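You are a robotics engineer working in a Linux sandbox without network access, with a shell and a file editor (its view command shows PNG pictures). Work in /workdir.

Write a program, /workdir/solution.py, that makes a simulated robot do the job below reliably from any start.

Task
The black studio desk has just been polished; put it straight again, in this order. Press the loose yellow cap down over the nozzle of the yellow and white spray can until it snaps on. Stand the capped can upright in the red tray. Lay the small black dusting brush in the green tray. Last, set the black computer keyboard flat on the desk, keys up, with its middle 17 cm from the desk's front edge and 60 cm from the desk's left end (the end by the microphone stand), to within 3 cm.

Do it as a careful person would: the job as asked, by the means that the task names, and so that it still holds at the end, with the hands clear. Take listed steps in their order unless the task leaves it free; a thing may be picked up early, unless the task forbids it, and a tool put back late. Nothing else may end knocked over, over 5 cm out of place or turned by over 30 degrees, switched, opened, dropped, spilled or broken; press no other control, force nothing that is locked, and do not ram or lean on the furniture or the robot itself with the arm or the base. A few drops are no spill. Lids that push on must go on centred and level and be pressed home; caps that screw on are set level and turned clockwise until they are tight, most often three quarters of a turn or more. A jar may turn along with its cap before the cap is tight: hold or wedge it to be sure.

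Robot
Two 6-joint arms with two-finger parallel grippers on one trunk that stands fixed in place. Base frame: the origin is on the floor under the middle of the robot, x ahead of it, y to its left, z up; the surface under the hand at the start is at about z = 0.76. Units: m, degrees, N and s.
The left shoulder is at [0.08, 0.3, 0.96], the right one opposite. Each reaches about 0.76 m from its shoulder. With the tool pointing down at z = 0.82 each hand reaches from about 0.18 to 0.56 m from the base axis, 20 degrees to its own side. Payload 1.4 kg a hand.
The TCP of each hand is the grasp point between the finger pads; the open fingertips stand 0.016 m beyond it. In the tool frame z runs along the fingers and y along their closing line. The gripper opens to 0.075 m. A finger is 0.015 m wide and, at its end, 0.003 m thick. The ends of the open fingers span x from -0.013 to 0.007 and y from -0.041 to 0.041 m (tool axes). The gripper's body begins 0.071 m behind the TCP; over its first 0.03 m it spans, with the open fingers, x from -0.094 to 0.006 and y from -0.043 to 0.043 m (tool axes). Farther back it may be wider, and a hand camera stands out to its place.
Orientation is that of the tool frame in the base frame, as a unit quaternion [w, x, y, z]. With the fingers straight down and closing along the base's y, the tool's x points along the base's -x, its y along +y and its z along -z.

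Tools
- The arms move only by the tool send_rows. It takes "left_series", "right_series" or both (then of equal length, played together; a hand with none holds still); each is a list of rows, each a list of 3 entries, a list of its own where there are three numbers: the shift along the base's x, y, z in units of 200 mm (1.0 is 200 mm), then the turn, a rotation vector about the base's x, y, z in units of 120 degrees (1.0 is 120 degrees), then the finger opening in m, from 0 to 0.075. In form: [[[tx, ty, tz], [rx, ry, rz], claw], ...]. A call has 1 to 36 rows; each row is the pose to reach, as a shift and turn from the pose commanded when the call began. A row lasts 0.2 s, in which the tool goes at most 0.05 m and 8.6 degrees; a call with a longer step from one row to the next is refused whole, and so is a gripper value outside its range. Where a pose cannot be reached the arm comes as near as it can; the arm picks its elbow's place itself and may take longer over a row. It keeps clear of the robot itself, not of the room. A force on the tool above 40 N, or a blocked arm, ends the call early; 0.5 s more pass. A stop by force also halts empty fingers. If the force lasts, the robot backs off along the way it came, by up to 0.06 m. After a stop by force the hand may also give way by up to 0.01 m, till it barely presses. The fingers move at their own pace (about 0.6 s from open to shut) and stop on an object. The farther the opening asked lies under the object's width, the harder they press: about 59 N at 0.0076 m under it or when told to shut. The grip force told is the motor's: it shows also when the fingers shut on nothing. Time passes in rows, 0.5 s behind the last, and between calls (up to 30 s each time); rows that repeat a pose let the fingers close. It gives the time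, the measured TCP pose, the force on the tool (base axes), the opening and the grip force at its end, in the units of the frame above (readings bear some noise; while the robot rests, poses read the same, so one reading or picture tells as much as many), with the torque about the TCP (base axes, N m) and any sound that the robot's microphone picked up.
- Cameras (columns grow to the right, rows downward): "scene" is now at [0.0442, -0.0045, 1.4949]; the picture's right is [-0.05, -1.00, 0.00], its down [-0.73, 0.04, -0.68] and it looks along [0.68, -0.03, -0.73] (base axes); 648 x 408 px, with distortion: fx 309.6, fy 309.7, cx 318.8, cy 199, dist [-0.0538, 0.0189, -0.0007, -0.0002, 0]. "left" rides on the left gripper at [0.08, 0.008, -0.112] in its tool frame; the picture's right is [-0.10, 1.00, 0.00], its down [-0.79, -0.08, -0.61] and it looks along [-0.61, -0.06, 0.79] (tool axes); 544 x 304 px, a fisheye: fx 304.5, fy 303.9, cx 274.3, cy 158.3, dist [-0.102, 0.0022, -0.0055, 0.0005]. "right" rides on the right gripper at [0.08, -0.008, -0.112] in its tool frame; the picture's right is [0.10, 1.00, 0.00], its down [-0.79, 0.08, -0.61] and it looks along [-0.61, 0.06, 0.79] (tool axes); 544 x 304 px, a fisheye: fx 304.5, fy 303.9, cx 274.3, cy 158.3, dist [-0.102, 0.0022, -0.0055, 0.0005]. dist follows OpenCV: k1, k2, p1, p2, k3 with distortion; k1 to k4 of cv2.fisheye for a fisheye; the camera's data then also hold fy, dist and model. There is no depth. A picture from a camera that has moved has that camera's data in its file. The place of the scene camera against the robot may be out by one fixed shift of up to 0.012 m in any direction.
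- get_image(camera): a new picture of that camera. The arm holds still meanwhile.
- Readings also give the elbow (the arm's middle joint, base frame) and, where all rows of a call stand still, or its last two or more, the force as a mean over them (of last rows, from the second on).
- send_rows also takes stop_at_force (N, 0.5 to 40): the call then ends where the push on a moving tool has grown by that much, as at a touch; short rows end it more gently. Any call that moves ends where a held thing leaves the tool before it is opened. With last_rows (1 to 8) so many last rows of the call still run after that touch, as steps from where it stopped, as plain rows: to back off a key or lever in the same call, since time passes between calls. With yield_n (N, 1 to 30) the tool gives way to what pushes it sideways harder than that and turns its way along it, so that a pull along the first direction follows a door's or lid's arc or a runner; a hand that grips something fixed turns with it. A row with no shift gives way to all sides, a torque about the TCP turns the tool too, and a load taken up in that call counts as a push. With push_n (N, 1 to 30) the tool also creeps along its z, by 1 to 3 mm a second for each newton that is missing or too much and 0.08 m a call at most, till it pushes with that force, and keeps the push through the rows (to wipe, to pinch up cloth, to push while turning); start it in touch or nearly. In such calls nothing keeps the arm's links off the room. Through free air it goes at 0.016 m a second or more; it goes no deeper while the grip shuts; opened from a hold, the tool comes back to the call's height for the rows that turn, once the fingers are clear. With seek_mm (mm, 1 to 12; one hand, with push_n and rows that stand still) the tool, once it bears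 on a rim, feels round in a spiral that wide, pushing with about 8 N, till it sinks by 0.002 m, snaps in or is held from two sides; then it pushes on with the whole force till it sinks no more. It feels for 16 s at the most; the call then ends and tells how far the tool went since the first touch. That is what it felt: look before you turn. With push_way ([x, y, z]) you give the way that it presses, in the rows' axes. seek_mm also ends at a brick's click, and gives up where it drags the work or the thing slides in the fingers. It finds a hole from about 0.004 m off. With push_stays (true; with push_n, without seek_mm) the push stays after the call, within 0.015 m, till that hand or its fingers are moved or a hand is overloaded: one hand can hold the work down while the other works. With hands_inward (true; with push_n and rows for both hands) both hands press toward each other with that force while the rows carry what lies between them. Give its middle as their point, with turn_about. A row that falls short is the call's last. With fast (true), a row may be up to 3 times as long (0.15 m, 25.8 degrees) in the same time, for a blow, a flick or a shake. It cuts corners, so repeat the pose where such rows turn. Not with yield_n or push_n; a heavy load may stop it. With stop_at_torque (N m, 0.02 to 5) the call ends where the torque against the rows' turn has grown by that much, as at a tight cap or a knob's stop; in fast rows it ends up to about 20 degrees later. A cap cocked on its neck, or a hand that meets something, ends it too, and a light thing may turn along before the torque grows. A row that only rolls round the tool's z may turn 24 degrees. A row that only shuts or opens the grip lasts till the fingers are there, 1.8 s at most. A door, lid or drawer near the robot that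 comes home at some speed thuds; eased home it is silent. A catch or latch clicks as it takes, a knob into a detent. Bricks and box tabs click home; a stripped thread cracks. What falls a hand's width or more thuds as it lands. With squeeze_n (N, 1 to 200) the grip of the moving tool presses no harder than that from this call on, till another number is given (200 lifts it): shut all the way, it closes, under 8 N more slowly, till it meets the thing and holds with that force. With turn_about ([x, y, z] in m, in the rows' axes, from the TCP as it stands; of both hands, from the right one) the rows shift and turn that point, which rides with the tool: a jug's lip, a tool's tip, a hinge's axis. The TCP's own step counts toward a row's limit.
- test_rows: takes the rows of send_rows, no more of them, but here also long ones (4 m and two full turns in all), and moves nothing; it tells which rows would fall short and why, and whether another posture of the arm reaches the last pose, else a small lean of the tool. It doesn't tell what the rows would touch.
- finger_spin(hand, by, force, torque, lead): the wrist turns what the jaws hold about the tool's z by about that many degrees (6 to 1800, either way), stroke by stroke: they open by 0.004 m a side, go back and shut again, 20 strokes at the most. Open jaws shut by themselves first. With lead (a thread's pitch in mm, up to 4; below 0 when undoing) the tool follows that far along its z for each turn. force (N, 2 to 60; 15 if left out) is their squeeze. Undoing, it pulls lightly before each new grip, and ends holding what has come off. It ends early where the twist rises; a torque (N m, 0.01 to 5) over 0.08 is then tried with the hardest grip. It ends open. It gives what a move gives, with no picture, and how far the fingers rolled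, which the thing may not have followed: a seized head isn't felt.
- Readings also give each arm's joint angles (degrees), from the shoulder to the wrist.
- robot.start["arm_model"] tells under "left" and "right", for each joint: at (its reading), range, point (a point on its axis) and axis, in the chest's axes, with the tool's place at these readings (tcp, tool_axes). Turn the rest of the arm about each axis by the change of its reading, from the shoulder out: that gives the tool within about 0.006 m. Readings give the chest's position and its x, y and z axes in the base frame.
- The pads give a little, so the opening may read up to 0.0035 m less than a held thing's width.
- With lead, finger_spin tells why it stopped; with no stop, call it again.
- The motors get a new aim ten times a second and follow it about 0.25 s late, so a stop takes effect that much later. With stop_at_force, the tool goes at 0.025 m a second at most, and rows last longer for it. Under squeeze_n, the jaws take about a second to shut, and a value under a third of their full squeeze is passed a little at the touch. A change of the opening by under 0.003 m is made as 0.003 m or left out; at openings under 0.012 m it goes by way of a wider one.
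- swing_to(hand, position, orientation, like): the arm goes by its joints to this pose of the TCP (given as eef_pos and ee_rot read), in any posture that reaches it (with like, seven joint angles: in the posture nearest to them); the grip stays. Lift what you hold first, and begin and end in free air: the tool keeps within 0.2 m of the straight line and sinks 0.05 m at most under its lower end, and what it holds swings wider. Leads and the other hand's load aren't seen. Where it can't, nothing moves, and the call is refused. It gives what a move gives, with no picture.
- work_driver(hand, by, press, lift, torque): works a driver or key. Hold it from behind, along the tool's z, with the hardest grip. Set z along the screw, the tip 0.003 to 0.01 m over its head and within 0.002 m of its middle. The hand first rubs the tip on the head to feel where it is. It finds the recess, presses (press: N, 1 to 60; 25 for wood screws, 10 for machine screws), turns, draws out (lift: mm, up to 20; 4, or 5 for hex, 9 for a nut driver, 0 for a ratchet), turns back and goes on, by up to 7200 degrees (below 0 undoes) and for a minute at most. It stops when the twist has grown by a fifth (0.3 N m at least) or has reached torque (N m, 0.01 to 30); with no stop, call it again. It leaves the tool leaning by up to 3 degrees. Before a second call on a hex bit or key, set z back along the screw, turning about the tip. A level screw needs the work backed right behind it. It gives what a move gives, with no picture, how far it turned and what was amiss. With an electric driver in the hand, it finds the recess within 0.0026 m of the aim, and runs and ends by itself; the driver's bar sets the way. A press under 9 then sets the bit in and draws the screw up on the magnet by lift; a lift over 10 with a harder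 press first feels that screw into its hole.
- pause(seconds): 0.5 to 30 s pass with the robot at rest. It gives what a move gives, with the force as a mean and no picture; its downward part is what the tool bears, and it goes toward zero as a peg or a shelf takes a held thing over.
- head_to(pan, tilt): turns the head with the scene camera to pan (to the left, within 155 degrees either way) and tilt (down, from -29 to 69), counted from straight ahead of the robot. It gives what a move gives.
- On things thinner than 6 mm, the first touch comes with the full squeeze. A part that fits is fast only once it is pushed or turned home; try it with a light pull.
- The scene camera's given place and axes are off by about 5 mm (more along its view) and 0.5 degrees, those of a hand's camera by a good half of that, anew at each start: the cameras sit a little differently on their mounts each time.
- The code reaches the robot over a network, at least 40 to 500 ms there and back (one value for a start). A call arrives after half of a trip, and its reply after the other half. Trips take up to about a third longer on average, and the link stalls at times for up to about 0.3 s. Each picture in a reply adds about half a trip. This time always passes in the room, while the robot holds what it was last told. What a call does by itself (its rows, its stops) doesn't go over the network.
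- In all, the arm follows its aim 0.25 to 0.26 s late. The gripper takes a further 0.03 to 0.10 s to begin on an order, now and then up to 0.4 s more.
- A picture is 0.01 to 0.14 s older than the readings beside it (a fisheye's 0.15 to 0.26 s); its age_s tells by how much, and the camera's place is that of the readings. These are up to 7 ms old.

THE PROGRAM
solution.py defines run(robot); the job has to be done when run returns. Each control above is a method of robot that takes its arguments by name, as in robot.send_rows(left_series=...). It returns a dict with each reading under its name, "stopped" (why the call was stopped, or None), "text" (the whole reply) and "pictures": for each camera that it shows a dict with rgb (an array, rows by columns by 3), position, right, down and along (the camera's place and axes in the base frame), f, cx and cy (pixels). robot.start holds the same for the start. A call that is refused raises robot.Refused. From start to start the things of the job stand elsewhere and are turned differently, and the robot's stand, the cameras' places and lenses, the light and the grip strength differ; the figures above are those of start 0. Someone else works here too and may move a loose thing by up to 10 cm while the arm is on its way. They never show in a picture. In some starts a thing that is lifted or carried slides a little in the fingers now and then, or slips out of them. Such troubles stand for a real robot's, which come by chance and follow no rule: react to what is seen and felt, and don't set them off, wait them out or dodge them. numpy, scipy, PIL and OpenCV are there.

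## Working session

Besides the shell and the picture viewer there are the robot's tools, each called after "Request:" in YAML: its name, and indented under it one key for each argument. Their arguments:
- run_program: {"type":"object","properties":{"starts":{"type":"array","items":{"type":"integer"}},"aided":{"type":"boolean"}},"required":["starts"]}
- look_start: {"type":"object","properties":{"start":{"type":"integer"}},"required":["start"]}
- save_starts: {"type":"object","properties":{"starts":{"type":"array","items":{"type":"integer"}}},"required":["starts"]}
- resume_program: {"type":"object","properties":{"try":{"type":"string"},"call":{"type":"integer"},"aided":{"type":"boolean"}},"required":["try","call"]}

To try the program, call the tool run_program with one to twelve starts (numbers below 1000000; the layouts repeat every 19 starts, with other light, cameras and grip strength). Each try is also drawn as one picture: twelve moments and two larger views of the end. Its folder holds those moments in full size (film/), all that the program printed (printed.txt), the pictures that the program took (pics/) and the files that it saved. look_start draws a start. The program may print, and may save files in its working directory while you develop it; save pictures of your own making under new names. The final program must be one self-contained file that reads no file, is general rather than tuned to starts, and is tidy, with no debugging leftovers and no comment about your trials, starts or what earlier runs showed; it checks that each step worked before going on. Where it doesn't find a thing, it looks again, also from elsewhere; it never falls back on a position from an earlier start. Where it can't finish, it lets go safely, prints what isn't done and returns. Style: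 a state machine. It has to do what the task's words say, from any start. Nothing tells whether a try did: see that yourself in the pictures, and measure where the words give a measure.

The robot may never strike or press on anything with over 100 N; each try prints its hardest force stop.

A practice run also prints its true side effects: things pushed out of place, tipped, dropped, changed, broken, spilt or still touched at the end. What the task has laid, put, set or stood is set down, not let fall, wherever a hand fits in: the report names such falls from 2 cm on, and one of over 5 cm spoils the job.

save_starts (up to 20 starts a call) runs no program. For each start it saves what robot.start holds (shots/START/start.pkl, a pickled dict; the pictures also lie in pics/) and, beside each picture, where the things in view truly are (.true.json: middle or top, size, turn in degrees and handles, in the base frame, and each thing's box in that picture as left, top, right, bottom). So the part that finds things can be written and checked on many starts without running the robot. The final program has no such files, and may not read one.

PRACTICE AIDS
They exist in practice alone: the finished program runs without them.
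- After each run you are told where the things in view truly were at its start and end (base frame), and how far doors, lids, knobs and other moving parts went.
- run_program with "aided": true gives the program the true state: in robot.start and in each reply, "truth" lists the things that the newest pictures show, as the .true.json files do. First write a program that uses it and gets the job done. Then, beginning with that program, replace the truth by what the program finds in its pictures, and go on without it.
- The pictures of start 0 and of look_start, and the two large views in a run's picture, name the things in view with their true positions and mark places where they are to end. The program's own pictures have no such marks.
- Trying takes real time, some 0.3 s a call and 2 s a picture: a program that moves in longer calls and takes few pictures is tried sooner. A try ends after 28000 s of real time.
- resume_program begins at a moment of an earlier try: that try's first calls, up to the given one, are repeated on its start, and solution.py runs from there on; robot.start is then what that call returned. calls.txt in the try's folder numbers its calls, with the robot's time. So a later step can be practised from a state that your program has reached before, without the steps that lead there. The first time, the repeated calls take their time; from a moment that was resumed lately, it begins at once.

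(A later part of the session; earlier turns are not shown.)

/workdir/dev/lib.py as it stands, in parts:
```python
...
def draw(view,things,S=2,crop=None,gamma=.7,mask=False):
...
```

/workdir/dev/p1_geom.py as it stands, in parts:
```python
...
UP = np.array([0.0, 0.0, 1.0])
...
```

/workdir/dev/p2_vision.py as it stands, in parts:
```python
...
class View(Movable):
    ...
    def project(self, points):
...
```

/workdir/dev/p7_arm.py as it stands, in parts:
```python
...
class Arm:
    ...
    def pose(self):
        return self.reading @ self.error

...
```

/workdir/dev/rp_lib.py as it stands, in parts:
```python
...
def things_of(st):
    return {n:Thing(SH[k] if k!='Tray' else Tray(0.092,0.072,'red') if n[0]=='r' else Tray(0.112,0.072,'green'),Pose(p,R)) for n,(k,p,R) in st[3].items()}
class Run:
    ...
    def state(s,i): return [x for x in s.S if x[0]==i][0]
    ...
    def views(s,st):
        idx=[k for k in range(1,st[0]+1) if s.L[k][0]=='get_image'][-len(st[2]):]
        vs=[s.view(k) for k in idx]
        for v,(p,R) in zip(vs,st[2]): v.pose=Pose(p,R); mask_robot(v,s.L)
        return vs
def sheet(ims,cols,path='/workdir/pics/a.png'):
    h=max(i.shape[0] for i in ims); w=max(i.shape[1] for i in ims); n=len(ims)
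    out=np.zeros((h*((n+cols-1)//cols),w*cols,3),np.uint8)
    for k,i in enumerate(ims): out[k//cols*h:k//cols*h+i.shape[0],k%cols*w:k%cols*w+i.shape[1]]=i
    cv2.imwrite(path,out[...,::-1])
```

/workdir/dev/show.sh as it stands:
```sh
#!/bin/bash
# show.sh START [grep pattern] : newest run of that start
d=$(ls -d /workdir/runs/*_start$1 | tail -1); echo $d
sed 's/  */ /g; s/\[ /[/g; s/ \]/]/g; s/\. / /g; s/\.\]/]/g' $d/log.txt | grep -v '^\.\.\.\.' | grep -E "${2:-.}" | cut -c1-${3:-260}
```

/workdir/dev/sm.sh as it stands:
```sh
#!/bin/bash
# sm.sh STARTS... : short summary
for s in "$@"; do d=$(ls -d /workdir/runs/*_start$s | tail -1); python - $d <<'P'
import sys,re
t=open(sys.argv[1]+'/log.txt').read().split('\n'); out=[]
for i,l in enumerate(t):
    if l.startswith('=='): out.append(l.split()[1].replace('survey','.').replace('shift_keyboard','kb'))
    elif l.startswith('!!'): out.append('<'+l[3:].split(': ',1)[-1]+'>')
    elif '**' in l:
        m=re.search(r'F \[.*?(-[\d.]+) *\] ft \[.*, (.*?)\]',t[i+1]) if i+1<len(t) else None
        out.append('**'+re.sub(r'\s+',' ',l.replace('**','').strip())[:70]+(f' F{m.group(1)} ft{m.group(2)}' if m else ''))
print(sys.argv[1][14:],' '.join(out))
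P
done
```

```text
truly, at the end (base frame, m): furniture polish can middle [0.483, -0.182, 0.86], turned 36.0 degrees; reject tray top [0.48, -0.18, 0.763], turned -90.0 degrees; dusting brush middle [0.431, -0.301, 0.78], turned 0.0 degrees; tested tray top [0.43, -0.3, 0.763], turned 0.0 degrees; computer keyboard middle [0.422, 0.255, 0.768], turned -88.0 degrees; studio desk middle [0.66, -0.572, 0.384], turned -90.0 degrees; microfiber cloth middle [0.368, -0.502, 0.763], its own corners [[0.258, -0.409, 0.763], [0.274, -0.606, 0.763], [0.471, -0.591, 0.766], [0.456, -0.395, 0.763]], 100% lying open; metronome weight middle [0.51, -0.575, 0.902], slid to 0.04 (shut 0.0, open 0.075); metronome rod middle [0.51, -0.575, 0.877], turned to 0.0 degrees (shut 0.0, open 22.0); tested tray middle [0.43, -0.3, 0.772], turned 0.0 degrees; metronome middle [0.549, -0.575, 0.86], turned -90.0 degrees; lid middle [0.483, -0.182, 0.953], turned -99.0 degrees; wireless mouse middle [0.57, -0.35, 0.779], turned -90.0 degrees; metronome winding key middle [0.56, -0.646, 0.79], turned to 0.0 degrees (shut 0.0, open 360.0); control key middle [0.367, 0.452, 0.784], slid to -0.0 (shut 0.0, open 0.004); reject tray middle [0.48, -0.18, 0.772], turned -90.0 degrees
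truly, parts that move: backspace key slides from 0 (shut) to 4 (open) mm: -0 at the start, -0 to -0 on the way, -0 at the end; f twelve key slides from 0 (shut) to 4 (open) mm: -0 at the start, -0 to -0 on the way, -0 at the end; f eleven key slides from 0 (shut) to 4 (open) mm: -0 at the start, -0 to -0 on the way, -0 at the end; backslash key slides from 0 (shut) to 4 (open) mm: -0 at the start, -0 to -0 on the way, -0 at the end; equals key slides from 0 (shut) to 4 (open) mm: -0 at the start, -0 to -0 on the way, -0 at the end; close bracket key slides from 0 (shut) to 4 (open) mm: -0 at the start, -0 to -0 on the way, -0 at the end; insert key slides from 0 (shut) to 4 (open) mm: -0 at the start, -0 to -0 on the way, -0 at the end; f ten key slides from 0 (shut) to 4 (open) mm: -0 at the start, -0 to -0 on the way, -0 at the end
The desk is put straight.

start 92: the program ran to its end; ended at 352 s after 256 calls; force stops 0; side effects: none; picture: runs/046_start92/film.png
truly, at the start (base frame, m): furniture polish can middle [0.456, 0.004, 0.857], turned 148.0 degrees; reject tray top [0.48, -0.13, 0.763], turned -90.0 degrees; dusting brush middle [0.368, -0.14, 0.777], turned -173.0 degrees; tested tray top [0.43, -0.25, 0.763], turned 0.0 degrees; computer keyboard middle [0.352, 0.474, 0.768], turned -91.0 degrees; studio desk middle [0.66, -0.522, 0.384], turned -90.0 degrees; keypad star key middle [0.377, 0.291, 0.784], slid to -0.0 (shut 0.0, open 0.004); keypad slash key middle [0.377, 0.31, 0.784], slid to -0.0 (shut 0.0, open 0.004); keypad minus key middle [0.376, 0.273, 0.784], slid to -0.0 (shut 0.0, open 0.004); num key middle [0.377, 0.329, 0.784], slid to -0.0 (shut 0.0, open 0.004); keypad nine key middle [0.358, 0.292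, 0.784], slid to -0.0 (shut 0.0, open 0.004); keypad eight key middle [0.358, 0.31, 0.784], slid to -0.0 (shut 0.0, open 0.004); keypad seven key middle [0.359, 0.329, 0.784], slid to -0.0 (shut 0.0, open 0.004); pause key middle [0.402, 0.352, 0.784], slid to -0.0 (shut 0.0, open 0.004); keypad plus key middle [0.348, 0.273, 0.784], slid to -0.0 (shut 0.0, open 0.004); page up key middle [0.378, 0.352, 0.784], slid to -0.0 (shut 0.0, open 0.004)
truly, at the end (base frame, m): furniture polish can middle [0.481, -0.129, 0.86], turned 148.0 degrees; reject tray top [0.48, -0.13, 0.763], turned -90.0 degrees; dusting brush middle [0.429, -0.251, 0.78], turned -179.0 degrees; tested tray top [0.43, -0.25, 0.763], turned 0.0 degrees; computer keyboard middle [0.419, 0.32, 0.768], turned -89.0 degrees; studio desk middle [0.66, -0.522, 0.384], turned -90.0 degrees; metronome weight middle [0.51, -0.525, 0.902], slid to 0.04 (shut 0.0, open 0.075); microfiber cloth middle [0.368, -0.452, 0.763], its own corners [[0.258, -0.359, 0.763], [0.274, -0.556, 0.763], [0.471, -0.541, 0.766], [0.456, -0.345, 0.763]], 100% lying open; metronome rod middle [0.51, -0.525, 0.877], turned to 0.0 degrees (shut 0.0, open 22.0); metronome middle [0.549, -0.525, 0.86], turned -90.0 degrees; tested tray middle [0.43, -0.25, 0.772], turned 0.0 degrees; metronome winding key middle [0.56, -0.596, 0.79], turned to 0.0 degrees (shut 0.0, open 360.0); lid middle [0.481, -0.129, 0.953], turned -101.0 degrees; control key middle [0.37, 0.519, 0.784], slid to -0.0 (shut 0.0, open 0.004); system key middle [0.37, 0.495, 0.784], slid to -0.0 (shut 0.0, open 0.004); wireless mouse middle [0.57, -0.3, 0.779], turned -90.0 degrees
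truly, parts that move: keypad star key slides from 0 (shut) to 4 (open) mm: -0 at the start, -0 to -0 on the way, -0 at the end; keypad slash key slides from 0 (shut) to 4 (open) mm: -0 at the start, -0 to -0 on the way, -0 at the end; keypad minus key slides from 0 (shut) to 4 (open) mm: -0 at the start, -0 to -0 on the way, -0 at the end; num key slides from 0 (shut) to 4 (open) mm: -0 at the start, -0 to -0 on the way, -0 at the end; keypad nine key slides from 0 (shut) to 4 (open) mm: -0 at the start, -0 to -0 on the way, -0 at the end; keypad eight key slides from 0 (shut) to 4 (open) mm: -0 at the start, -0 to -0 on the way, -0 at the end; keypad seven key slides from 0 (shut) to 4 (open) mm: -0 at the start, -0 to -0 on the way, -0 at the end; pause key slides from 0 (shut) to 4 (open) mm: -0 at the start, -0 to -0 on the way, -0 at the end
The desk is put straight.

start 93: the program ran to its end; ended at 388 s after 274 calls; force stops 0; side effects: none; picture: runs/046_start93/film.png
truly, at the start (base frame, m): furniture polish can middle [0.529, 0.002, 0.857], turned -163.0 degrees; reject tray top [0.58, -0.18, 0.763], turned -90.0 degrees; dusting brush middle [0.487, -0.17, 0.777], turned -86.0 degrees; tested tray top [0.53, -0.3, 0.763], turned 0.0 degrees; computer keyboard middle [0.471, 0.355, 0.768], turned -91.0 degrees; studio desk middle [0.76, -0.572, 0.384], turned -90.0 degrees; right control key middle [0.423, 0.297, 0.784], slid to -0.0 (shut 0.0, open 0.004); menu key middle [0.423, 0.321, 0.784], slid to -0.0 (shut 0.0, open 0.004); left key middle [0.422, 0.272, 0.784], slid to -0.0 (shut 0.0, open 0.004); right shift key middle [0.442, 0.311, 0.784], slid to -0.0 (shut 0.0, open 0.004); function key middle [0.423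, 0.344, 0.784], slid to -0.0 (shut 0.0, open 0.004); down key middle [0.422, 0.253, 0.784], slid to -0.0 (shut 0.0, open 0.004); slash key middle [0.442, 0.346, 0.784], slid to -0.0 (shut 0.0, open 0.004); enter key middle [0.46, 0.306, 0.784], slid to -0.0 (shut 0.0, open 0.004); up key middle [0.441, 0.253, 0.784], slid to -0.0 (shut 0.0, open 0.004); right alt key middle [0.424, 0.367, 0.784], slid to -0.0 (shut 0.0, open 0.004)
truly, at the end (base frame, m): furniture polish can middle [0.575, -0.184, 0.86], turned -167.0 degrees; reject tray top [0.58, -0.18, 0.763], turned -90.0 degrees; dusting brush middle [0.524, -0.301, 0.78], turned -180.0 degrees; tested tray top [0.53, -0.3, 0.763], turned 0.0 degrees; computer keyboard middle [0.522, 0.25, 0.768], turned -88.0 degrees; studio desk middle [0.76, -0.572, 0.384], turned -90.0 degrees; microfiber cloth middle [0.468, -0.502, 0.763], its own corners [[0.358, -0.409, 0.763], [0.374, -0.606, 0.763], [0.571, -0.591, 0.766], [0.556, -0.395, 0.763]], 100% lying open; metronome weight middle [0.61, -0.575, 0.902], slid to 0.04 (shut 0.0, open 0.075); metronome rod middle [0.61, -0.575, 0.877], turned to 0.0 degrees (shut 0.0, open 22.0); tested tray middle [0.53, -0.3, 0.772], turned 0.0 degrees; lid middle [0.575, -0.184, 0.953], turned -85.0 degrees; metronome middle [0.649, -0.575, 0.86], turned -90.0 degrees; wireless mouse middle [0.67, -0.35, 0.779], turned -90.0 degrees; reject tray middle [0.58, -0.18, 0.772], turned -90.0 degrees
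truly, parts that move: right control key slides from 0 (shut) to 4 (open) mm: -0 at the start, -0 to -0 on the way, -0 at the end; menu key slides from 0 (shut) to 4 (open) mm: -0 at the start, -0 to -0 on the way, -0 at the end; left key slides from 0 (shut) to 4 (open) mm: -0 at the start, -0 to -0 on the way, -0 at the end; right shift key slides from 0 (shut) to 4 (open) mm: -0 at the start, -0 to -0 on the way, -0 at the end; function key slides from 0 (shut) to 4 (open) mm: -0 at the start, -0 to -0 on the way, -0 at the end; down key slides from 0 (shut) to 4 (open) mm: -0 at the start, -0 to -0 on the way, -0 at the end; slash key slides from 0 (shut) to 4 (open) mm: -0 at the start, -0 to -0 on the way, -0 at the end; enter key slides from 0 (shut) to 4 (open) mm: -0 at the start, -0 to -0 on the way, -0 at the end
take_brush: the brush is not where it should be
The desk is put straight.

start 94: the program ran to its end; ended at 325 s after 221 calls; force stops 0; side effects: none; picture: runs/046_start94/film.png
truly, at the start (base frame, m): furniture polish can middle [0.553, -0.06, 0.857], turned 116.0 degrees; reject tray top [0.53, -0.23, 0.763], turned -90.0 degrees; dusting brush middle [0.398, -0.26, 0.777], turned 159.0 degrees; tested tray top [0.48, -0.35, 0.763], turned 0.0 degrees; computer keyboard middle [0.366, 0.203, 0.768], turned -91.0 degrees; studio desk middle [0.71, -0.622, 0.384], turned -90.0 degrees; six key middle [0.395, 0.291, 0.784], slid to -0.0 (shut 0.0, open 0.004); five key middle [0.395, 0.31, 0.784], slid to -0.0 (shut 0.0, open 0.004); t key middle [0.376, 0.301, 0.784], slid to -0.0 (shut 0.0, open 0.004); f four key middle [0.419, 0.31, 0.784], slid to -0.0 (shut 0.0, open 0.004); seven key middle [0.394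, 0.273, 0.784], slid to -0.0 (shut 0.0, open 0.004); y key middle [0.376, 0.282, 0.784], slid to -0.0 (shut 0.0, open 0.004); f five key middle [0.419, 0.282, 0.784], slid to -0.0 (shut 0.0, open 0.004); r key middle [0.376, 0.32, 0.784], slid to -0.0 (shut 0.0, open 0.004); four key middle [0.395, 0.329, 0.784], slid to -0.0 (shut 0.0, open 0.004); f three key middle [0.42, 0.328, 0.784], slid to -0.0 (shut 0.0, open 0.004)
truly, at the end (base frame, m): furniture polish can middle [0.536, -0.23, 0.86], turned 112.0 degrees; reject tray top [0.53, -0.23, 0.763], turned -90.0 degrees; dusting brush middle [0.477, -0.351, 0.78], turned -180.0 degrees; tested tray top [0.48, -0.35, 0.763], turned 0.0 degrees; computer keyboard middle [0.473, 0.201, 0.768], turned -89.0 degrees; studio desk middle [0.71, -0.622, 0.384], turned -90.0 degrees; microfiber cloth middle [0.418, -0.552, 0.763], its own corners [[0.308, -0.459, 0.763], [0.324, -0.656, 0.763], [0.521, -0.641, 0.766], [0.506, -0.445, 0.763]], 100% lying open; tested tray middle [0.48, -0.35, 0.772], turned 0.0 degrees; lid middle [0.536, -0.23, 0.953], turned -99.0 degrees; metronome rod middle [0.56, -0.625, 0.877], turned to 0.0 degrees (shut 0.0, open 22.0); metronome middle [0.599, -0.625, 0.86], turned -90.0 degrees; wireless mouse middle [0.62, -0.4, 0.779], turned -90.0 degrees; reject tray middle [0.53, -0.23, 0.772], turned -90.0 degrees; charging plug middle [0.599, -0.253, 0.763], turned -100.0 degrees
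truly, parts that move: six key slides from 0 (shut) to 4 (open) mm: -0 at the start, -0 to -0 on the way, -0 at the end; five key slides from 0 (shut) to 4 (open) mm: -0 at the start, -0 to -0 on the way, -0 at the end; t key slides from 0 (shut) to 4 (open) mm: -0 at the start, -0 to -0 on the way, -0 at the end; f four key slides from 0 (shut) to 4 (open) mm: -0 at the start, -0 to -0 on the way, -0 at the end; seven key slides from 0 (shut) to 4 (open) mm: -0 at the start, -0 to -0 on the way, -0 at the end; y key slides from 0 (shut) to 4 (open) mm: -0 at the start, -0 to -0 on the way, -0 at the end; f five key slides from 0 (shut) to 4 (open) mm: -0 at the start, -0 to -0 on the way, -0 at the end; r key slides from 0 (shut) to 4 (open) mm: -0 at the start, -0 to -0 on the way, -0 at the end
The desk is put straight.

start 95: the program ran to its end; ended at 505 s after 299 calls; force stops 0; side effects: none; picture: runs/046_start95/film.png
truly, at the start (base frame, m): furniture polish can middle [0.547, -0.022, 0.857], turned 81.0 degrees; reject tray top [0.53, -0.13, 0.763], turned -90.0 degrees; dusting brush middle [0.413, -0.145, 0.777], turned -149.0 degrees; tested tray top [0.48, -0.25, 0.763], turned 0.0 degrees; computer keyboard middle [0.418, 0.46, 0.768], turned -91.0 degrees; studio desk middle [0.71, -0.522, 0.384], turned -90.0 degrees; keypad five key middle [0.406, 0.297, 0.784], slid to -0.0 (shut 0.0, open 0.004); keypad two key middle [0.387, 0.297, 0.784], slid to -0.0 (shut 0.0, open 0.004); keypad four key middle [0.406, 0.315, 0.784], slid to -0.0 (shut 0.0, open 0.004); keypad one key middle [0.387, 0.315, 0.784], slid to -0.0 (shut 0.0, open 0.004); keypad six key middle [0.405, 0.278, 0.784], slid to -0.0 (shut 0.0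, open 0.004); keypad eight key middle [0.424, 0.296, 0.784], slid to -0.0 (shut 0.0, open 0.004); keypad three key middle [0.387, 0.278, 0.784], slid to -0.0 (shut 0.0, open 0.004); keypad seven key middle [0.425, 0.315, 0.784], slid to -0.0 (shut 0.0, open 0.004); keypad zero key middle [0.368, 0.306, 0.784], slid to -0.0 (shut 0.0, open 0.004); keypad nine key middle [0.424, 0.278, 0.784], slid to -0.0 (shut 0.0, open 0.004)
truly, at the end (base frame, m): furniture polish can middle [0.532, -0.128, 0.86], turned 82.0 degrees; reject tray top [0.53, -0.13, 0.763], turned -90.0 degrees; dusting brush middle [0.481, -0.25, 0.78], turned -180.0 degrees; tested tray top [0.48, -0.25, 0.763], turned 0.0 degrees; computer keyboard middle [0.469, 0.307, 0.768], turned -92.0 degrees; studio desk middle [0.71, -0.522, 0.384], turned -90.0 degrees; microfiber cloth middle [0.418, -0.452, 0.763], its own corners [[0.308, -0.359, 0.763], [0.324, -0.556, 0.763], [0.521, -0.541, 0.766], [0.506, -0.345, 0.763]], 100% lying open; metronome weight middle [0.56, -0.525, 0.902], slid to 0.04 (shut 0.0, open 0.075); metronome rod middle [0.56, -0.525, 0.877], turned to 0.0 degrees (shut 0.0, open 22.0); metronome middle [0.599, -0.525, 0.86], turned -90.0 degrees; tested tray middle [0.48, -0.25, 0.772], turned 0.0 degrees; lid middle [0.532, -0.128, 0.953], turned -92.0 degrees; metronome winding key middle [0.61, -0.596, 0.79], turned to 0.0 degrees (shut 0.0, open 360.0); wireless mouse middle [0.62, -0.3, 0.779], turned -90.0 degrees; control key middle [0.427, 0.507, 0.784], slid to -0.0 (shut 0.0, open 0.004); system key middle [0.426, 0.483, 0.784], slid to -0.0 (shut 0.0, open 0.004)
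truly, parts that move: keypad five key slides from 0 (shut) to 4 (open) mm: -0 at the start, -0 to -0 on the way, -0 at the end; keypad two key slides from 0 (shut) to 4 (open) mm: -0 at the start, -0 to -0 on the way, -0 at the end; keypad four key slides from 0 (shut) to 4 (open) mm: -0 at the start, -0 to -0 on the way, -0 at the end; keypad one key slides from 0 (shut) to 4 (open) mm: -0 at the start, -0 to -0 on the way, -0 at the end; keypad six key slides from 0 (shut) to 4 (open) mm: -0 at the start, -0 to -0 on the way, -0 at the end; keypad eight key slides from 0 (shut) to 4 (open) mm: -0 at the start, -0 to -0 on the way, -0 at the end; keypad three key slides from 0 (shut) to 4 (open) mm: -0 at the start, -0 to -0 on the way, -0 at the end; keypad seven key slides from 0 (shut) to 4 (open) mm: -0 at the start, -0 to -0 on the way, -0 at the end
take_brush: the brush is not where it should be
The desk is put straight.

start 96: the program ran to its end; ended at 353 s after 259 calls; force stops 0; side effects: none; picture: runs/046_start96/film.png
truly, at the start (base frame, m): furniture polish can middle [0.481, -0.136, 0.857], turned 95.0 degrees; reject tray top [0.53, -0.23, 0.763], turned -90.0 degrees; dusting brush middle [0.336, -0.289, 0.777], turned -139.0 degrees; tested tray top [0.48, -0.35, 0.763], turned 0.0 degrees; computer keyboard middle [0.429, 0.331, 0.768], turned -91.0 degrees; studio desk middle [0.71, -0.622, 0.384], turned -90.0 degrees; right shift key middle [0.4, 0.287, 0.784], slid to -0.0 (shut 0.0, open 0.004); menu key middle [0.381, 0.297, 0.784], slid to -0.0 (shut 0.0, open 0.004); slash key middle [0.4, 0.322, 0.784], slid to -0.0 (shut 0.0, open 0.004); quote key middle [0.419, 0.312, 0.784], slid to -0.0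 (shut 0.0, open 0.004); function key middle [0.381, 0.32, 0.784], slid to -0.0 (shut 0.0, open 0.004); enter key middle [0.418, 0.282, 0.784], slid to -0.0 (shut 0.0, open 0.004); right control key middle [0.381, 0.273, 0.784], slid to -0.0 (shut 0.0, open 0.004); semicolon key middle [0.419, 0.331, 0.784], slid to -0.0 (shut 0.0, open 0.004); close bracket key middle [0.437, 0.298, 0.784], slid to -0.0 (shut 0.0, open 0.004); period key middle [0.4, 0.341, 0.784], slid to -0.0 (shut 0.0, open 0.004)
truly, at the end (base frame, m): furniture polish can middle [0.527, -0.232, 0.86], turned 96.0 degrees; reject tray top [0.53, -0.23, 0.763], turned -90.0 degrees; dusting brush middle [0.478, -0.35, 0.78], turned 180.0 degrees; tested tray top [0.48, -0.35, 0.763], turned 0.0 degrees; computer keyboard middle [0.467, 0.199, 0.768], turned -89.0 degrees; studio desk middle [0.71, -0.622, 0.384], turned -90.0 degrees; microfiber cloth middle [0.418, -0.552, 0.763], its own corners [[0.308, -0.459, 0.763], [0.324, -0.656, 0.763], [0.521, -0.641, 0.766], [0.506, -0.445, 0.763]], 100% lying open; tested tray middle [0.48, -0.35, 0.772], turned 0.0 degrees; lid middle [0.527, -0.232, 0.953], turned -100.0 degrees; metronome rod middle [0.56, -0.625, 0.877], turned to 0.0 degrees (shut 0.0, open 22.0); metronome middle [0.599, -0.625, 0.86], turned -90.0 degrees; wireless mouse middle [0.62, -0.4, 0.779], turned -90.0 degrees; reject tray middle [0.53, -0.23, 0.772], turned -90.0 degrees; charging plug middle [0.599, -0.253, 0.763], turned -100.0 degrees; control key middle [0.416, 0.397, 0.784], slid to -0.0 (shut 0.0, open 0.004); metronome winding key middle [0.61, -0.696, 0.79], turned to 0.0 degrees (shut 0.0, open 360.0)
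truly, parts that move: right shift key slides from 0 (shut) to 4 (open) mm: -0 at the start, -0 to -0 on the way, -0 at the end; menu key slides from 0 (shut) to 4 (open) mm: -0 at the start, -0 to -0 on the way, -0 at the end; slash key slides from 0 (shut) to 4 (open) mm: -0 at the start, -0 to -0 on the way, -0 at the end; quote key slides from 0 (shut) to 4 (open) mm: -0 at the start, -0 to -0 on the way, -0 at the end; function key slides from 0 (shut) to 4 (open) mm: -0 at the start, -0 to -0 on the way, -0 at the end; enter key slides from 0 (shut) to 4 (open) mm: -0 at the start, -0 to -0 on the way, -0 at the end; right control key slides from 0 (shut) to 4 (open) mm: -0 at the start, -0 to -0 on the way, -0 at the end; semicolon key slides from 0 (shut) to 4 (open) mm: -0 at the start, -0 to -0 on the way, -0 at the end
The desk is put straight.

start 97: the program ran to its end; ended at 385 s after 247 calls; force stops 0; side effects: none; picture: runs/046_start97/film.png
truly, at the start (base frame, m): furniture polish can middle [0.415, -0.179, 0.857], turned 170.0 degrees; reject tray top [0.53, -0.23, 0.763], turned -90.0 degrees; dusting brush middle [0.349, -0.367, 0.777], turned -175.0 degrees; tested tray top [0.48, -0.35, 0.763], turned 0.0 degrees; computer keyboard middle [0.384, 0.269, 0.768], turned -91.0 degrees; studio desk middle [0.71, -0.622, 0.384], turned -90.0 degrees; o key middle [0.393, 0.292, 0.784], slid to -0.0 (shut 0.0, open 0.004); i key middle [0.393, 0.311, 0.784], slid to -0.0 (shut 0.0, open 0.004); nine key middle [0.412, 0.301, 0.784], slid to -0.0 (shut 0.0, open 0.004); zero key middle [0.411, 0.283, 0.784], slid to -0.0 (shut 0.0, open 0.004); eight key middle [0.412, 0.32, 0.784], slid to -0.0 (shut 0.0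, open 0.004); k key middle [0.374, 0.307, 0.784], slid to -0.0 (shut 0.0, open 0.004); p key middle [0.393, 0.274, 0.784], slid to -0.0 (shut 0.0, open 0.004); l key middle [0.374, 0.288, 0.784], slid to -0.0 (shut 0.0, open 0.004); u key middle [0.393, 0.33, 0.784], slid to -0.0 (shut 0.0, open 0.004); j key middle [0.375, 0.325, 0.784], slid to -0.0 (shut 0.0, open 0.004)
truly, at the end (base frame, m): furniture polish can middle [0.535, -0.233, 0.86], turned 175.0 degrees; reject tray top [0.53, -0.23, 0.763], turned -90.0 degrees; dusting brush middle [0.484, -0.348, 0.78], turned -179.0 degrees; tested tray top [0.48, -0.35, 0.763], turned 0.0 degrees; computer keyboard middle [0.466, 0.206, 0.768], turned -90.0 degrees; studio desk middle [0.71, -0.622, 0.384], turned -90.0 degrees; microfiber cloth middle [0.418, -0.552, 0.763], its own corners [[0.308, -0.459, 0.763], [0.324, -0.656, 0.763], [0.521, -0.641, 0.766], [0.506, -0.445, 0.763]], 100% lying open; tested tray middle [0.48, -0.35, 0.772], turned 0.0 degrees; lid middle [0.535, -0.233, 0.953], turned -99.0 degrees; metronome rod middle [0.56, -0.625, 0.877], turned to 0.0 degrees (shut 0.0, open 22.0); metronome middle [0.599, -0.625, 0.86], turned -90.0 degrees; wireless mouse middle [0.62, -0.4, 0.779], turned -90.0 degrees; reject tray middle [0.53, -0.23, 0.772], turned -90.0 degrees; charging plug middle [0.599, -0.253, 0.763], turned -100.0 degrees; control key middle [0.418, 0.405, 0.784], slid to -0.0 (shut 0.0, open 0.004); system key middle [0.418, 0.382, 0.784], slid to -0.0 (shut 0.0, open 0.004)
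truly, parts that move: o key slides from 0 (shut) to 4 (open) mm: -0 at the start, -0 to -0 on the way, -0 at the end; i key slides from 0 (shut) to 4 (open) mm: -0 at the start, -0 to -0 on the way, -0 at the end; nine key slides from 0 (shut) to 4 (open) mm: -0 at the start, -0 to -0 on the way, -0 at the end; zero key slides from 0 (shut) to 4 (open) mm: -0 at the start, -0 to -0 on the way, -0 at the end; eight key slides from 0 (shut) to 4 (open) mm: -0 at the start, -0 to -0 on the way, -0 at the end; k key slides from 0 (shut) to 4 (open) mm: -0 at the start, -0 to -0 on the way, -0 at the end; p key slides from 0 (shut) to 4 (open) mm: -0 at the start, -0 to -0 on the way, -0 at the end; l key slides from 0 (shut) to 4 (open) mm: -0 at the start, -0 to -0 on the way, -0 at the end
The desk is put straight.

start 98: the program ran to its end; ended at 321 s after 261 calls; force stops 0; side effects: none; picture: runs/046_start98/film.png
truly, at the start (base frame, m): furniture polish can middle [0.544, -0.053, 0.857], turned 57.0 degrees; reject tray top [0.58, -0.18, 0.763], turned -90.0 degrees; dusting brush middle [0.394, -0.326, 0.777], turned -93.0 degrees; tested tray top [0.53, -0.3, 0.763], turned 0.0 degrees; computer keyboard middle [0.483, 0.425, 0.768], turned -91.0 degrees; studio desk middle [0.76, -0.572, 0.384], turned -90.0 degrees; right key middle [0.434, 0.304, 0.784], slid to -0.0 (shut 0.0, open 0.004); down key middle [0.434, 0.323, 0.784], slid to -0.0 (shut 0.0, open 0.004); keypad zero key middle [0.433, 0.271, 0.784], slid to -0.0 (shut 0.0, open 0.004); left key middle [0.434, 0.342, 0.784], slid to -0.0 (shut 0.0, open 0.004); keypad one key middle [0.452, 0.28, 0.784], slid to -0.0 (shut 0.0, open 0.004); up key middle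 [0.453, 0.323, 0.784], slid to -0.0 (shut 0.0, open 0.004); keypad two key middle [0.452, 0.262, 0.784], slid to -0.0 (shut 0.0, open 0.004); keypad period key middle [0.433, 0.243, 0.784], slid to -0.0 (shut 0.0, open 0.004); right control key middle [0.435, 0.367, 0.784], slid to -0.0 (shut 0.0, open 0.004); keypad four key middle [0.471, 0.28, 0.784], slid to -0.0 (shut 0.0, open 0.004)
truly, at the end (base frame, m): furniture polish can middle [0.584, -0.181, 0.86], turned 56.0 degrees; reject tray top [0.58, -0.18, 0.763], turned -90.0 degrees; dusting brush middle [0.526, -0.301, 0.78], turned 0.0 degrees; tested tray top [0.53, -0.3, 0.763], turned 0.0 degrees; computer keyboard middle [0.513, 0.267, 0.768], turned -92.0 degrees; studio desk middle [0.76, -0.572, 0.384], turned -90.0 degrees; microfiber cloth middle [0.468, -0.502, 0.763], its own corners [[0.358, -0.409, 0.763], [0.374, -0.606, 0.763], [0.571, -0.591, 0.766], [0.556, -0.395, 0.763]], 100% lying open; metronome weight middle [0.61, -0.575, 0.902], slid to 0.04 (shut 0.0, open 0.075); metronome rod middle [0.61, -0.575, 0.877], turned to 0.0 degrees (shut 0.0, open 22.0); tested tray middle [0.53, -0.3, 0.772], turned 0.0 degrees; lid middle [0.584, -0.181, 0.953], turned -96.0 degrees; metronome middle [0.649, -0.575, 0.86], turned -90.0 degrees; wireless mouse middle [0.67, -0.35, 0.779], turned -90.0 degrees; reject tray middle [0.58, -0.18, 0.772], turned -90.0 degrees; metronome winding key middle [0.66, -0.646, 0.79], turned to 0.0 degrees (shut 0.0, open 360.0)
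truly, parts that move: right key slides from 0 (shut) to 4 (open) mm: -0 at the start, -0 to -0 on the way, -0 at the end; down key slides from 0 (shut) to 4 (open) mm: -0 at the start, -0 to -0 on the way, -0 at the end; keypad zero key slides from 0 (shut) to 4 (open) mm: -0 at the start, -0 to -0 on the way, -0 at the end; left key slides from 0 (shut) to 4 (open) mm: -0 at the start, -0 to -0 on the way, -0 at the end; keypad one key slides from 0 (shut) to 4 (open) mm: -0 at the start, -0 to -0 on the way, -0 at the end; up key slides from 0 (shut) to 4 (open) mm: -0 at the start, -0 to -0 on the way, -0 at the end; keypad two key slides from 0 (shut) to 4 (open) mm: -0 at the start, -0 to -0 on the way, -0 at the end; keypad period key slides from 0 (shut) to 4 (open) mm: -0 at the start, -0 to -0 on the way, -0 at the end
The desk is put straight.

start 99: the program ran to its end; ended at 327 s after 261 calls; force stops 0; side effects: none; picture: runs/046_start99/film.png
truly, at the start (base frame, m): furniture polish can middle [0.474, -0.115, 0.857], turned 51.0 degrees; reject tray top [0.48, -0.23, 0.763], turned -90.0 degrees; dusting brush middle [0.295, -0.258, 0.777], turned 131.0 degrees; tested tray top [0.43, -0.35, 0.763], turned 0.0 degrees; computer keyboard middle [0.393, 0.314, 0.768], turned -91.0 degrees; studio desk middle [0.66, -0.622, 0.384], turned -90.0 degrees; open bracket key middle [0.401, 0.3, 0.784], slid to -0.0 (shut 0.0, open 0.004); quote key middle [0.383, 0.295, 0.784], slid to -0.0 (shut 0.0, open 0.004); p key middle [0.402, 0.319, 0.784], slid to -0.0 (shut 0.0, open 0.004); semicolon key middle [0.383, 0.314, 0.784], slid to -0.0 (shut 0.0, open 0.004); close bracket key middle [0.401, 0.281, 0.784], slid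 to -0.0 (shut 0.0, open 0.004); minus key middle [0.42, 0.309, 0.784], slid to -0.0 (shut 0.0, open 0.004); equals key middle [0.42, 0.29, 0.784], slid to -0.0 (shut 0.0, open 0.004); slash key middle [0.364, 0.305, 0.784], slid to -0.0 (shut 0.0, open 0.004); l key middle [0.383, 0.333, 0.784], slid to -0.0 (shut 0.0, open 0.004); zero key middle [0.42, 0.328, 0.784], slid to -0.0 (shut 0.0, open 0.004)
truly, at the end (base frame, m): furniture polish can middle [0.48, -0.232, 0.86], turned 53.0 degrees; reject tray top [0.48, -0.23, 0.763], turned -90.0 degrees; dusting brush middle [0.43, -0.35, 0.78], turned 180.0 degrees; tested tray top [0.43, -0.35, 0.763], turned 0.0 degrees; computer keyboard middle [0.419, 0.205, 0.768], turned -89.0 degrees; studio desk middle [0.66, -0.622, 0.384], turned -90.0 degrees; microfiber cloth middle [0.368, -0.552, 0.763], its own corners [[0.258, -0.459, 0.763], [0.274, -0.656, 0.763], [0.471, -0.641, 0.766], [0.456, -0.445, 0.763]], 100% lying open; lid middle [0.48, -0.232, 0.953], turned -99.0 degrees; tested tray middle [0.43, -0.35, 0.772], turned 0.0 degrees; metronome middle [0.549, -0.625, 0.86], turned -90.0 degrees; wireless mouse middle [0.57, -0.4, 0.779], turned -90.0 degrees; reject tray middle [0.48, -0.23, 0.772], turned -90.0 degrees; charging plug middle [0.549, -0.253, 0.763], turned -100.0 degrees; control key middle [0.368, 0.403, 0.784], slid to -0.0 (shut 0.0, open 0.004); system key middle [0.368, 0.38, 0.784], slid to -0.0 (shut 0.0, open 0.004); shift key middle [0.387, 0.394, 0.784], slid to -0.0 (shut 0.0, open 0.004)
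truly, parts that move: open bracket key slides from 0 (shut) to 4 (open) mm: -0 at the start, -0 to -0 on the way, -0 at the end; quote key slides from 0 (shut) to 4 (open) mm: -0 at the start, -0 to -0 on the way, -0 at the end; p key slides from 0 (shut) to 4 (open) mm: -0 at the start, -0 to -0 on the way, -0 at the end; semicolon key slides from 0 (shut) to 4 (open) mm: -0 at the start, -0 to -0 on the way, -0 at the end; close bracket key slides from 0 (shut) to 4 (open) mm: -0 at the start, -0 to -0 on the way, -0 at the end; minus key slides from 0 (shut) to 4 (open) mm: -0 at the start, -0 to -0 on the way, -0 at the end; equals key slides from 0 (shut) to 4 (open) mm: -0 at the start, -0 to -0 on the way, -0 at the end; slash key slides from 0 (shut) to 4 (open) mm: -0 at the start, -0 to -0 on the way, -0 at the end
The desk is put straight.
```

```bash
cd /workdir/dev; ./sm.sh 84 89 90 91 92 93 94 95 96 97 98 99; ./show.sh 90 . 230 | sed -n 1,95p
```

```text
046_start84 . take_cap fetch_can put_down . take_cap bring_cap seat_cap press_cap **101 ['heard: snap'] F-22. ft17.5 lift_can stand_can . take_brush lay_brush . kb . kb . finish <The desk is put straight.>
046_start89 . take_cap fetch_can put_down . take_cap bring_cap seat_cap press_cap **95 ['heard: snap'] F-16. ft13.6 lift_can stand_can . take_brush lay_brush . kb . finish <The desk is put straight.>
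046_start90 . take_cap fetch_can put_down <the can does not come down on the desk> back_off . put_down <the can does not come down on the desk> back_off . put_down **60 stopped in row 14 (right hand): the held thing left the tool; the c <the right arm was hindered: stopped in row 14 (right hand): the held thing left the tool; the commanded pose is now the measured one> back_off . take_cap inspect_cap take_cap bring_cap seat_cap press_cap **119 ['heard: snap'] F-18. ft17.9 lift_can stand_can . take_brush lay_brush . kb . kb . finish <The desk is put straight.>
046_start91 . take_cap fetch_can put_down . take_cap bring_cap seat_cap press_cap **98 ['heard: snap'] F-24. ft19.1 lift_can stand_can . take_brush lay_brush . kb . kb . finish <The desk is put straight.>
046_start92 . take_cap fetch_can put_down . take_cap bring_cap seat_cap press_cap **99 ['heard: snap'] F-20. ft19.1 lift_can stand_can . take_brush lay_brush . kb . kb . finish <The desk is put straight.>
046_start93 . take_cap fetch_can put_down . take_cap bring_cap seat_cap press_cap **98 ['heard: snap'] F-14. ft15.4 lift_can stand_can . take_brush <the brush is not where it should be> back_off . take_brush lay_brush . kb . kb . finish <The desk is put straight.>
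046_start94 . take_cap fetch_can put_down . take_cap bring_cap seat_cap press_cap **103 ['heard: snap'] F-26. ft19.9 lift_can stand_can . take_brush lay_brush . kb . finish <The desk is put straight.>
046_start95 . take_cap fetch_can put_down . take_cap bring_cap seat_cap press_cap **93 ['heard: snap'] F-12. ft11.5 lift_can stand_can . take_brush <the brush is not where it should be> back_off . take_brush lay_brush . kb . kb . kb . finish <The desk is put straight.>
046_start96 . take_cap fetch_can put_down . take_cap bring_cap seat_cap press_cap **95 ['heard: snap'] F-14. ft14.2 lift_can stand_can . take_brush lay_brush . kb . kb . finish <The desk is put straight.>
046_start97 . take_cap fetch_can put_down . take_cap bring_cap seat_cap press_cap **98 ['heard: snap'] F-16. ft14.7 lift_can stand_can . take_brush lay_brush . kb . kb . finish <The desk is put straight.>
046_start98 . take_cap fetch_can put_down . take_cap bring_cap seat_cap press_cap **100 ['heard: snap'] F-22. ft17.3 lift_can stand_can . take_brush lay_brush . kb . kb . finish <The desk is put straight.>
046_start99 . take_cap fetch_can put_down . take_cap bring_cap seat_cap press_cap **102 ['heard: snap'] F-16. ft15.0 lift_can stand_can . take_brush lay_brush . kb . kb . finish <The desk is put straight.>
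/workdir/runs/046_start90
 1 r [360 -300 959] miss [-0.3 0.4 1 0.1 -0.1 -0.1] w75.0
 2 l [359 299 960] miss [1.3 0.6 -0.1 0.1 -0.2 -0] w75.0
== survey 3 t 3.7
 4 r [320 -450 999] miss [0.3 0.3 0.7 -0 -0.1 0.1] w75.0
 6 l [59 561 999] miss [1 -0.9 0.6 -0 -0.3 -0.3] w75.0
 13 r [305 -166 1021] miss [1.8 -2.1 -1.4 -0.7 -0.2 0.1] w75.0
 L 15 err [0.9 2 2.5 1.3 1.4 -0.5] can [489 -46 760] 1.0/1.0 cap [396 -48 760] 1.0/1.0 red [525 -178 760] 1.0/1.0 gre [476 -298 760] 1.0/1.0 bru [332 -296 760] 1.0/0.8 
 S {'keyboard': (349, 333, -1), 'desk': (280, 851, 0), 'can': (489, -46, 171), 'cap': (396, -48, 166), 'red tray': (525, -178, -90), 'green tray': (476, -298, 0), 'brush': (332, -296, 36)} off [0.1031 -0.0812] spare -0.1139 -0.136
== take_cap 16 t 23.8
== fetch_can 16 t 23.8
 18 r [455 -68 953] miss [-1.6 0.8 -1.3 0.4 0.3 0.3] w75.0
 L 20 err [3.5 1.2 2.7 1.3 1.8 -0.5] can [489 -46 760] 1.0/1.0 cap [396 -48 760] 1.0/0.0 red [525 -178 760] 0.8/0.0 gre [476 -298 760] 1.0/0.0 bru [332 -296 760] 1.0/0.0 
 21 r [472 -57 923] miss [0.9 0.7 1.9 0.3 -0.2 0.1] w75.0
 L 23 err [4 1.1 2.6 1.4 1.9 -0.6] can [489 -46 760] 1.0/1.0 cap [396 -48 760] 1.0/0.0 red? [525 -179 760] 0.9/0.0 gre? [476 -298 760] 1.0/0.0 bru [332 -295 760] 1.0/0.0 
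 24 r [487 -46 902] miss [2.2 0.4 0.5 -0.4 -0.1 -0.4] w75.0
 L 26 err [4.3 1.7 2.3 1.3 1.7 -0.5] can [489 -46 760] 1.0/1.0 cap [397 -48 760] 1.0/0.0 gre? [476 -298 760] 1.0/0.0 bru [332 -295 760] 1.0/0.0 
 28 r [488 -46 924] miss [0.2 0.4 3.2 0.6 -0.7 0.2] w54.3
 L 30 err [4.5 2.1 1.8 0.6 1.2 0.2] can [468 -54 790] 0.9/0.9 tilt 4.5 cap [397 -48 760] 1.0/0.0 red? [525 -179 760] 0.8/0.0 gre? [476 -298 760] 1.0/0.0 bru [332 -295 760] 1.0/0.0 inhand [100.5 0.6 89.8]
== put_down 31 t 44.1
 32 r [430 -184 925] miss [3.9 0.6 4.9 0.4 -0.9 -0] w54.3
 L 34 err [3.8 3.4 2.6 0.7 1.4 -0.5] can [421 -190 791] 0.8/0.9 tilt 1.3 cap [397 -48 760] 1.0/1.0 red [525 -179 760] 0.8/0.8 gre? [476 -298 760] 0.0/0.9 bru [332 -296 760] 1.0/0.0 inhand [97.7 0.3 91]
 35 r [435 -184 923] miss [0.3 0.2 -0.3 0.1 0.2 -0.1] w54.3
 36 r [438 -183 923] miss [-2.5 -0.3 -4.5 -0.2 0.9 -0.1] w54.3
 37 r [442 -182 923] miss [-7 -1.2 -9.1 -0.8 2 0.2] w54.3
!! put_down: the can does not come down on the desk
== back_off 38 t 55.1
 38 r [442 -183 960] miss [0.2 1.2 2.5 -0.2 -0.3 0] w54.3
== survey 39 t 57.1
 40 r [329 -455 968] miss [2.4 0.2 0.4 0.2 -0.4 0.1] w54.3
 S {'can': (317, -451, -30), 'keyboard': (349, 333, -1), 'desk': (280, 851, 0), 'cap': (397, -48, 167), 'red tray': (530, -180, -89), 'green tray': (476, -297, -1), 'brush': (332, -296, 37)} off [0.103 -0.0822] spare -0.2490 -0.13
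== put_down 45 t 66.8
 46 r [413 -203 929] miss [2.3 -1.1 -1.1 -0.4 -0 0.1] w53.0
 L 48 err [4.2 0 1.9 0.7 1.4 -0.2] can [394 -214 795] 0.7/0.9 tilt 1.0 cap [397 -48 760] 1.0/1.0 red [530 -179 760] 1.0/0.0 gre [476 -297 760] 1.0/1.0 bru? [332 -295 760] 1.0/0.0 inhand [104.2 -0.6 86.1]
 49 r [422 -204 924] miss [-1.3 0.5 -0.4 -0.1 0.1 0.3] w53.0
 50 r [424 -203 924] miss [-3.3 -0.8 -4.3 -0 0.8 -0.1] w53.0
 51 r [428 -202 924] miss [-6.5 -1.6 -9.1 -0.4 2 -0.1] w53.0
!! put_down: the can does not come down on the desk
== back_off 52 t 79.9
 52 r [430 -200 962] miss [-2.1 -1.3 1.6 0.2 -0.1 -0.1] w53.0
== survey 53 t 81.8
 54 r [335 -458 971] miss [0.9 0 -1.8 -0.4 -0.3 -0.1] w53.0
 S {'can': (318, -449, -30), 'keyboard': (349, 333, -1), 'desk': (280, 851, 0), 'cap': (397, -49, 167), 'red tray': (530, -180, -88), 'green tray': (476, -297, -1), 'brush': (332, -296, 36)} off [0.1032 -0.0814] spare -0.2444 -0.1
== put_down 59 t 91.5
 ** 60 stopped in row 14 (right hand): the held thing left the tool; the commanded pose is now the measured one []
 61 r [448 -202 936] miss [0 0 0 0 0 0] w0.0
!! put_down: the right arm was hindered: stopped in row 14 (right hand): the held thing left the tool; the commanded pose is now the measured one
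== back_off 62 t 102.0
 62 r [448 -202 935] miss [0.4 -0.5 0.5 -0.2 -0 -0.2] w0.0
 64 r [404 -212 975] miss [2.6 0.5 2.6 0.2 -0.9 -0.2] w75.0
== survey 65 t 107.8
 66 r [318 -452 997] miss [2.2 1.5 3.3 0.1 -0.2 0.4] w75.0
 S {'can': (416, -211, 145), 'cap': (396, -48, 167), 'red tray': (530, -178, -90), 'green tray': (477, -297, 0), 'brush': (333, -295, 37), 'keyboard': (358, 331, 0), 'desk': (288, 854, 0)} off [0.1032 -0.0764] spare -0.1054 -0.135
== take_cap 74 t 121.8
== inspect_cap 74 t 121.8
 76 r [372 -59 866] miss [2.1 -5.6 -0.6 -0.5 -0.5 -0.4] w75.0
 L 79 err [2.7 -0 1.3 1.8 1.3 -0.4] can [416 -211 760] 0.9/1.0 red [529 -178 760] 0.0/0.8 bru? [333 -295 760] 1.0/0.0 
== take_cap 80 t 132.3
 82 r [373 -66 846] miss [0.1 1.1 2.4 0.5 -0.5 0.4] w75.0
 L 84 err [3.9 1 2 1.7 1.3 -0.7] can [416 -211 760] 1.0/1.0 red [529 -178 760] 0.0/1.0 cap [396 -48 760] 1.0/1.0 
 85 r [386 -56 820] miss [-0.3 -0.5 -3.4 0 0.4 -0.1] w75.0
 L 87 err [3.4 0.4 1.9 1.5 1.4 -0.7] can? [416 -211 760] 1.0/1.0 red [529 -178 760] 0.0/1.0 cap [396 -49 760] 1.0/1.0 
 88 r [397 -48 790] miss [-0.9 -0.2 -0.5 -0.1 0.4 -0.2] w75.0
 L 90 err [3.4 0.4 2.1 1.6 1.2 -0.7] red [529 -178 760] 0.0/1.0 cap [396 -48 760] 1.0/1.0 
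 92 r [396 -48 826] miss [0.1 -0.1 3.1 -0 -0.2 0.3] w51.7
 L 94 err [3.8 0.2 1.9 1.6 1.5 -0.7] can? [416 -211 760] 1.0/0.8 red [529 -178 760] 0.0/1.0 cap [395 -51 797] 1.0/1.0 tilt 0.8 inhand [14 -1.1 26.1]
== bring_cap 95 t 152.2
 96 r [357 -226 1001] miss [1.4 1.2 -2.1 -0.1 0.1 -0.1] w51.7
 L 98 err [4 0.9 3.6 0.6 1.2 -0.8] can [416 -211 760] 1.0/1.0 red [529 -178 760] 1.0/1.0 gre [476 -297 760] 1.0/1.0 bru [333 -295 760] 1.0/0.0 cap [356 -226 970] 1.0/1.0 tilt 0.5 inhand [14.1 -1.2 25.5]
 99 r [417 -211 999] miss [-0.2 1.1 -0.7 -0.2 0.4 -0.1] w51.7
 L 101 err [3.1 0.8 2.4 0.7 1.3 -0.4] can [416 -211 760] 1.0/1.0 red [529 -178 760] 1.0/0.7 gre [476 -297 760] 1.0/1.0 bru [333 -295 760] 1.0/0.0 cap [416 -213 971] 1.0/1.0 tilt 0.3 inhand [14.2 -1.2 25.5]
 102 r [416 -209 969] miss [0.9 -1.1 1.1 0.3 -0.8 -0] w55.5
 103 r [417 -210 967] miss [0.5 0 2.6 0.2 -0.2 0.2] w55.5
== seat_cap 104 t 166.3
 L 105 err [3.4 2.4 2.2 0.6 1.3 -0.4] can [416 -211 760] 1.0/1.0 red [529 -178 760] 1.0/1.0 gre [476 -298 760] 1.0/1.0 bru [333 -295 760] 1.0/0.0 cap [415 -210 938] 1.0/1.0 tilt 0.8 inhand [13.7 -1.1 25.8]
 106 r [416 -210 966] miss [0.6 -0.2 -1.9 -0.2 0.3 -0.1] w55.5
 107 r [418 -210 964] miss [-1 0.4 -0 0.1 0.1 0.1] w55.5
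 108 r [415 -210 953] miss [1.8 0.4 0.6 -0.2 -0.5 0.2] F [-0 -0 -2] w55.5
 L 110 err [2.3 2.5 2.2 0.7 1.3 -0.7] can [414 -212 760] 1.0/1.0 red [530 -178 760] 1.0/0.8 gre [477 -298 760] 1.0/1.0 bru [334 -295 760] 1.0/0.0 cap [414 -211 924] 0.8/1.0 tilt 0.7 inhand [13.4 -1.1 25.9]
== press_cap 111 t 172.2
 112 r [414 -210 954] miss [1.5 -0.1 -0.2 -0.1 -0.4 0.1] F [-0 -0 -4] ft [3.9, 1.3, 5.0] lag [10 1.7] w55.3
 113 r [414 -210 953] miss [1.9 0.2 0.1 -0.2 0.2 -0.1] F [-0 -0 -6] ft [2.4, 0.3, 8.3] lag [17.1 3.7] w55.3
 114 r [414 -210 952] miss [1.7 -0.3 0.9 0.1 -0.7 -0.1] F [-0 -0 -8] ft [-4.7, -1.1, 7.8] lag [24 5.2] w55.3
 115 r [414 -211 952] miss [2 0.6 1 0 -0.2 0.1] F [-0 -0 -10] ft [-2.0, -0.2, 7.9] lag [31.7 6.5] w55.3
 116 r [414 -210 952] miss [1.6 -0.5 1.7 0.3 -1 -0.1] F [-0 -0 -12] ft [-0.5, -1.0, 11.9] lag [37.6 7.7] w55.3
 117 r [414 -211 952] miss [2.2 1 1.7 0 -0.1 0.1] F [-0 -0 -14] ft [1.2, 1.2, 14.7] lag [46.5 9.7] w55.3
 118 r [414 -211 951] miss [2 0.3 2.4 0.3 -1.2 0] F [-0 -0 -16] ft [-3.1, -1.3, 15.8] lag [53.1 11.1] w55.3
 ** 119 ['heard: snap']
 119 r [412 -211 950] miss [3.7 0.8 3.4 -0.1 -0.6 -0] F [-0 -0 -18] ft [2.0, 0.2, 17.9] lag [59.6 12.6] w55.3
 120 r [414 -209 951] miss [2.1 -1.1 0.1 -0.1 -0.5 -0] F [-0 -0 -10.8] ft [-4.1, -1.3, 9.0] lag [34.7 7.1] w55.3
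 121 r [414 -210 952] miss [1.8 -0 -0.4 -0.2 -0.4 -0] F [-0 -0 -5.4] ft [-0.1, -0.1, 8.9] lag [22.2 3.9] w55.3
 122 r [414 -209 953] miss [1.5 -1.4 -1.3 -0.3 -0.2 -0.2] w55.3
 L 124 err [2.6 1.5 1.6 0.8 1.2 -0.2] can [413 -211 760] 1.0/1.0 red [530 -177 760] 1.0/0.6 gre [477 -298 760] 1.0/1.0 bru [334 -295 760] 1.0/0.0 cap [413 -211 924] 0.6/0.9 tilt 1.4 inhand [13.2 -1.2 25.6]
== lift_can 125 t 190.3
 125 r [416 -210 969] miss [-1.8 0.2 -2.1 -0.4 0.5 0] F [0 0 2] w55.3
```

```bash
cd /workdir/dev && cat > t106.py <<'E'
from rp_lib import *
R=Run('046_start90'); ims=[]
for i in (26,30,34):
    st=R.state(i); T=things_of(st)
    for v in R.views(st):
        im=draw(v,[T['can']],S=2)
        if v.name=='scene':
            u=v.project(T['can'].pose.p+0.08*UP); x0,y0=int(u[0])-60,int(u[1])-60
            im=cv2.resize(draw(v,[T['can']],S=3,crop=(x0,y0,x0+120,y0+120)),(340,340))
        else: im=cv2.resize(im[:,240:848],(340,340),interpolation=cv2.INTER_AREA)
        ims.append(im)
sheet(ims[0::2]+ims[1::2],3)
E
python t106.py
```

```text
(no output)
```

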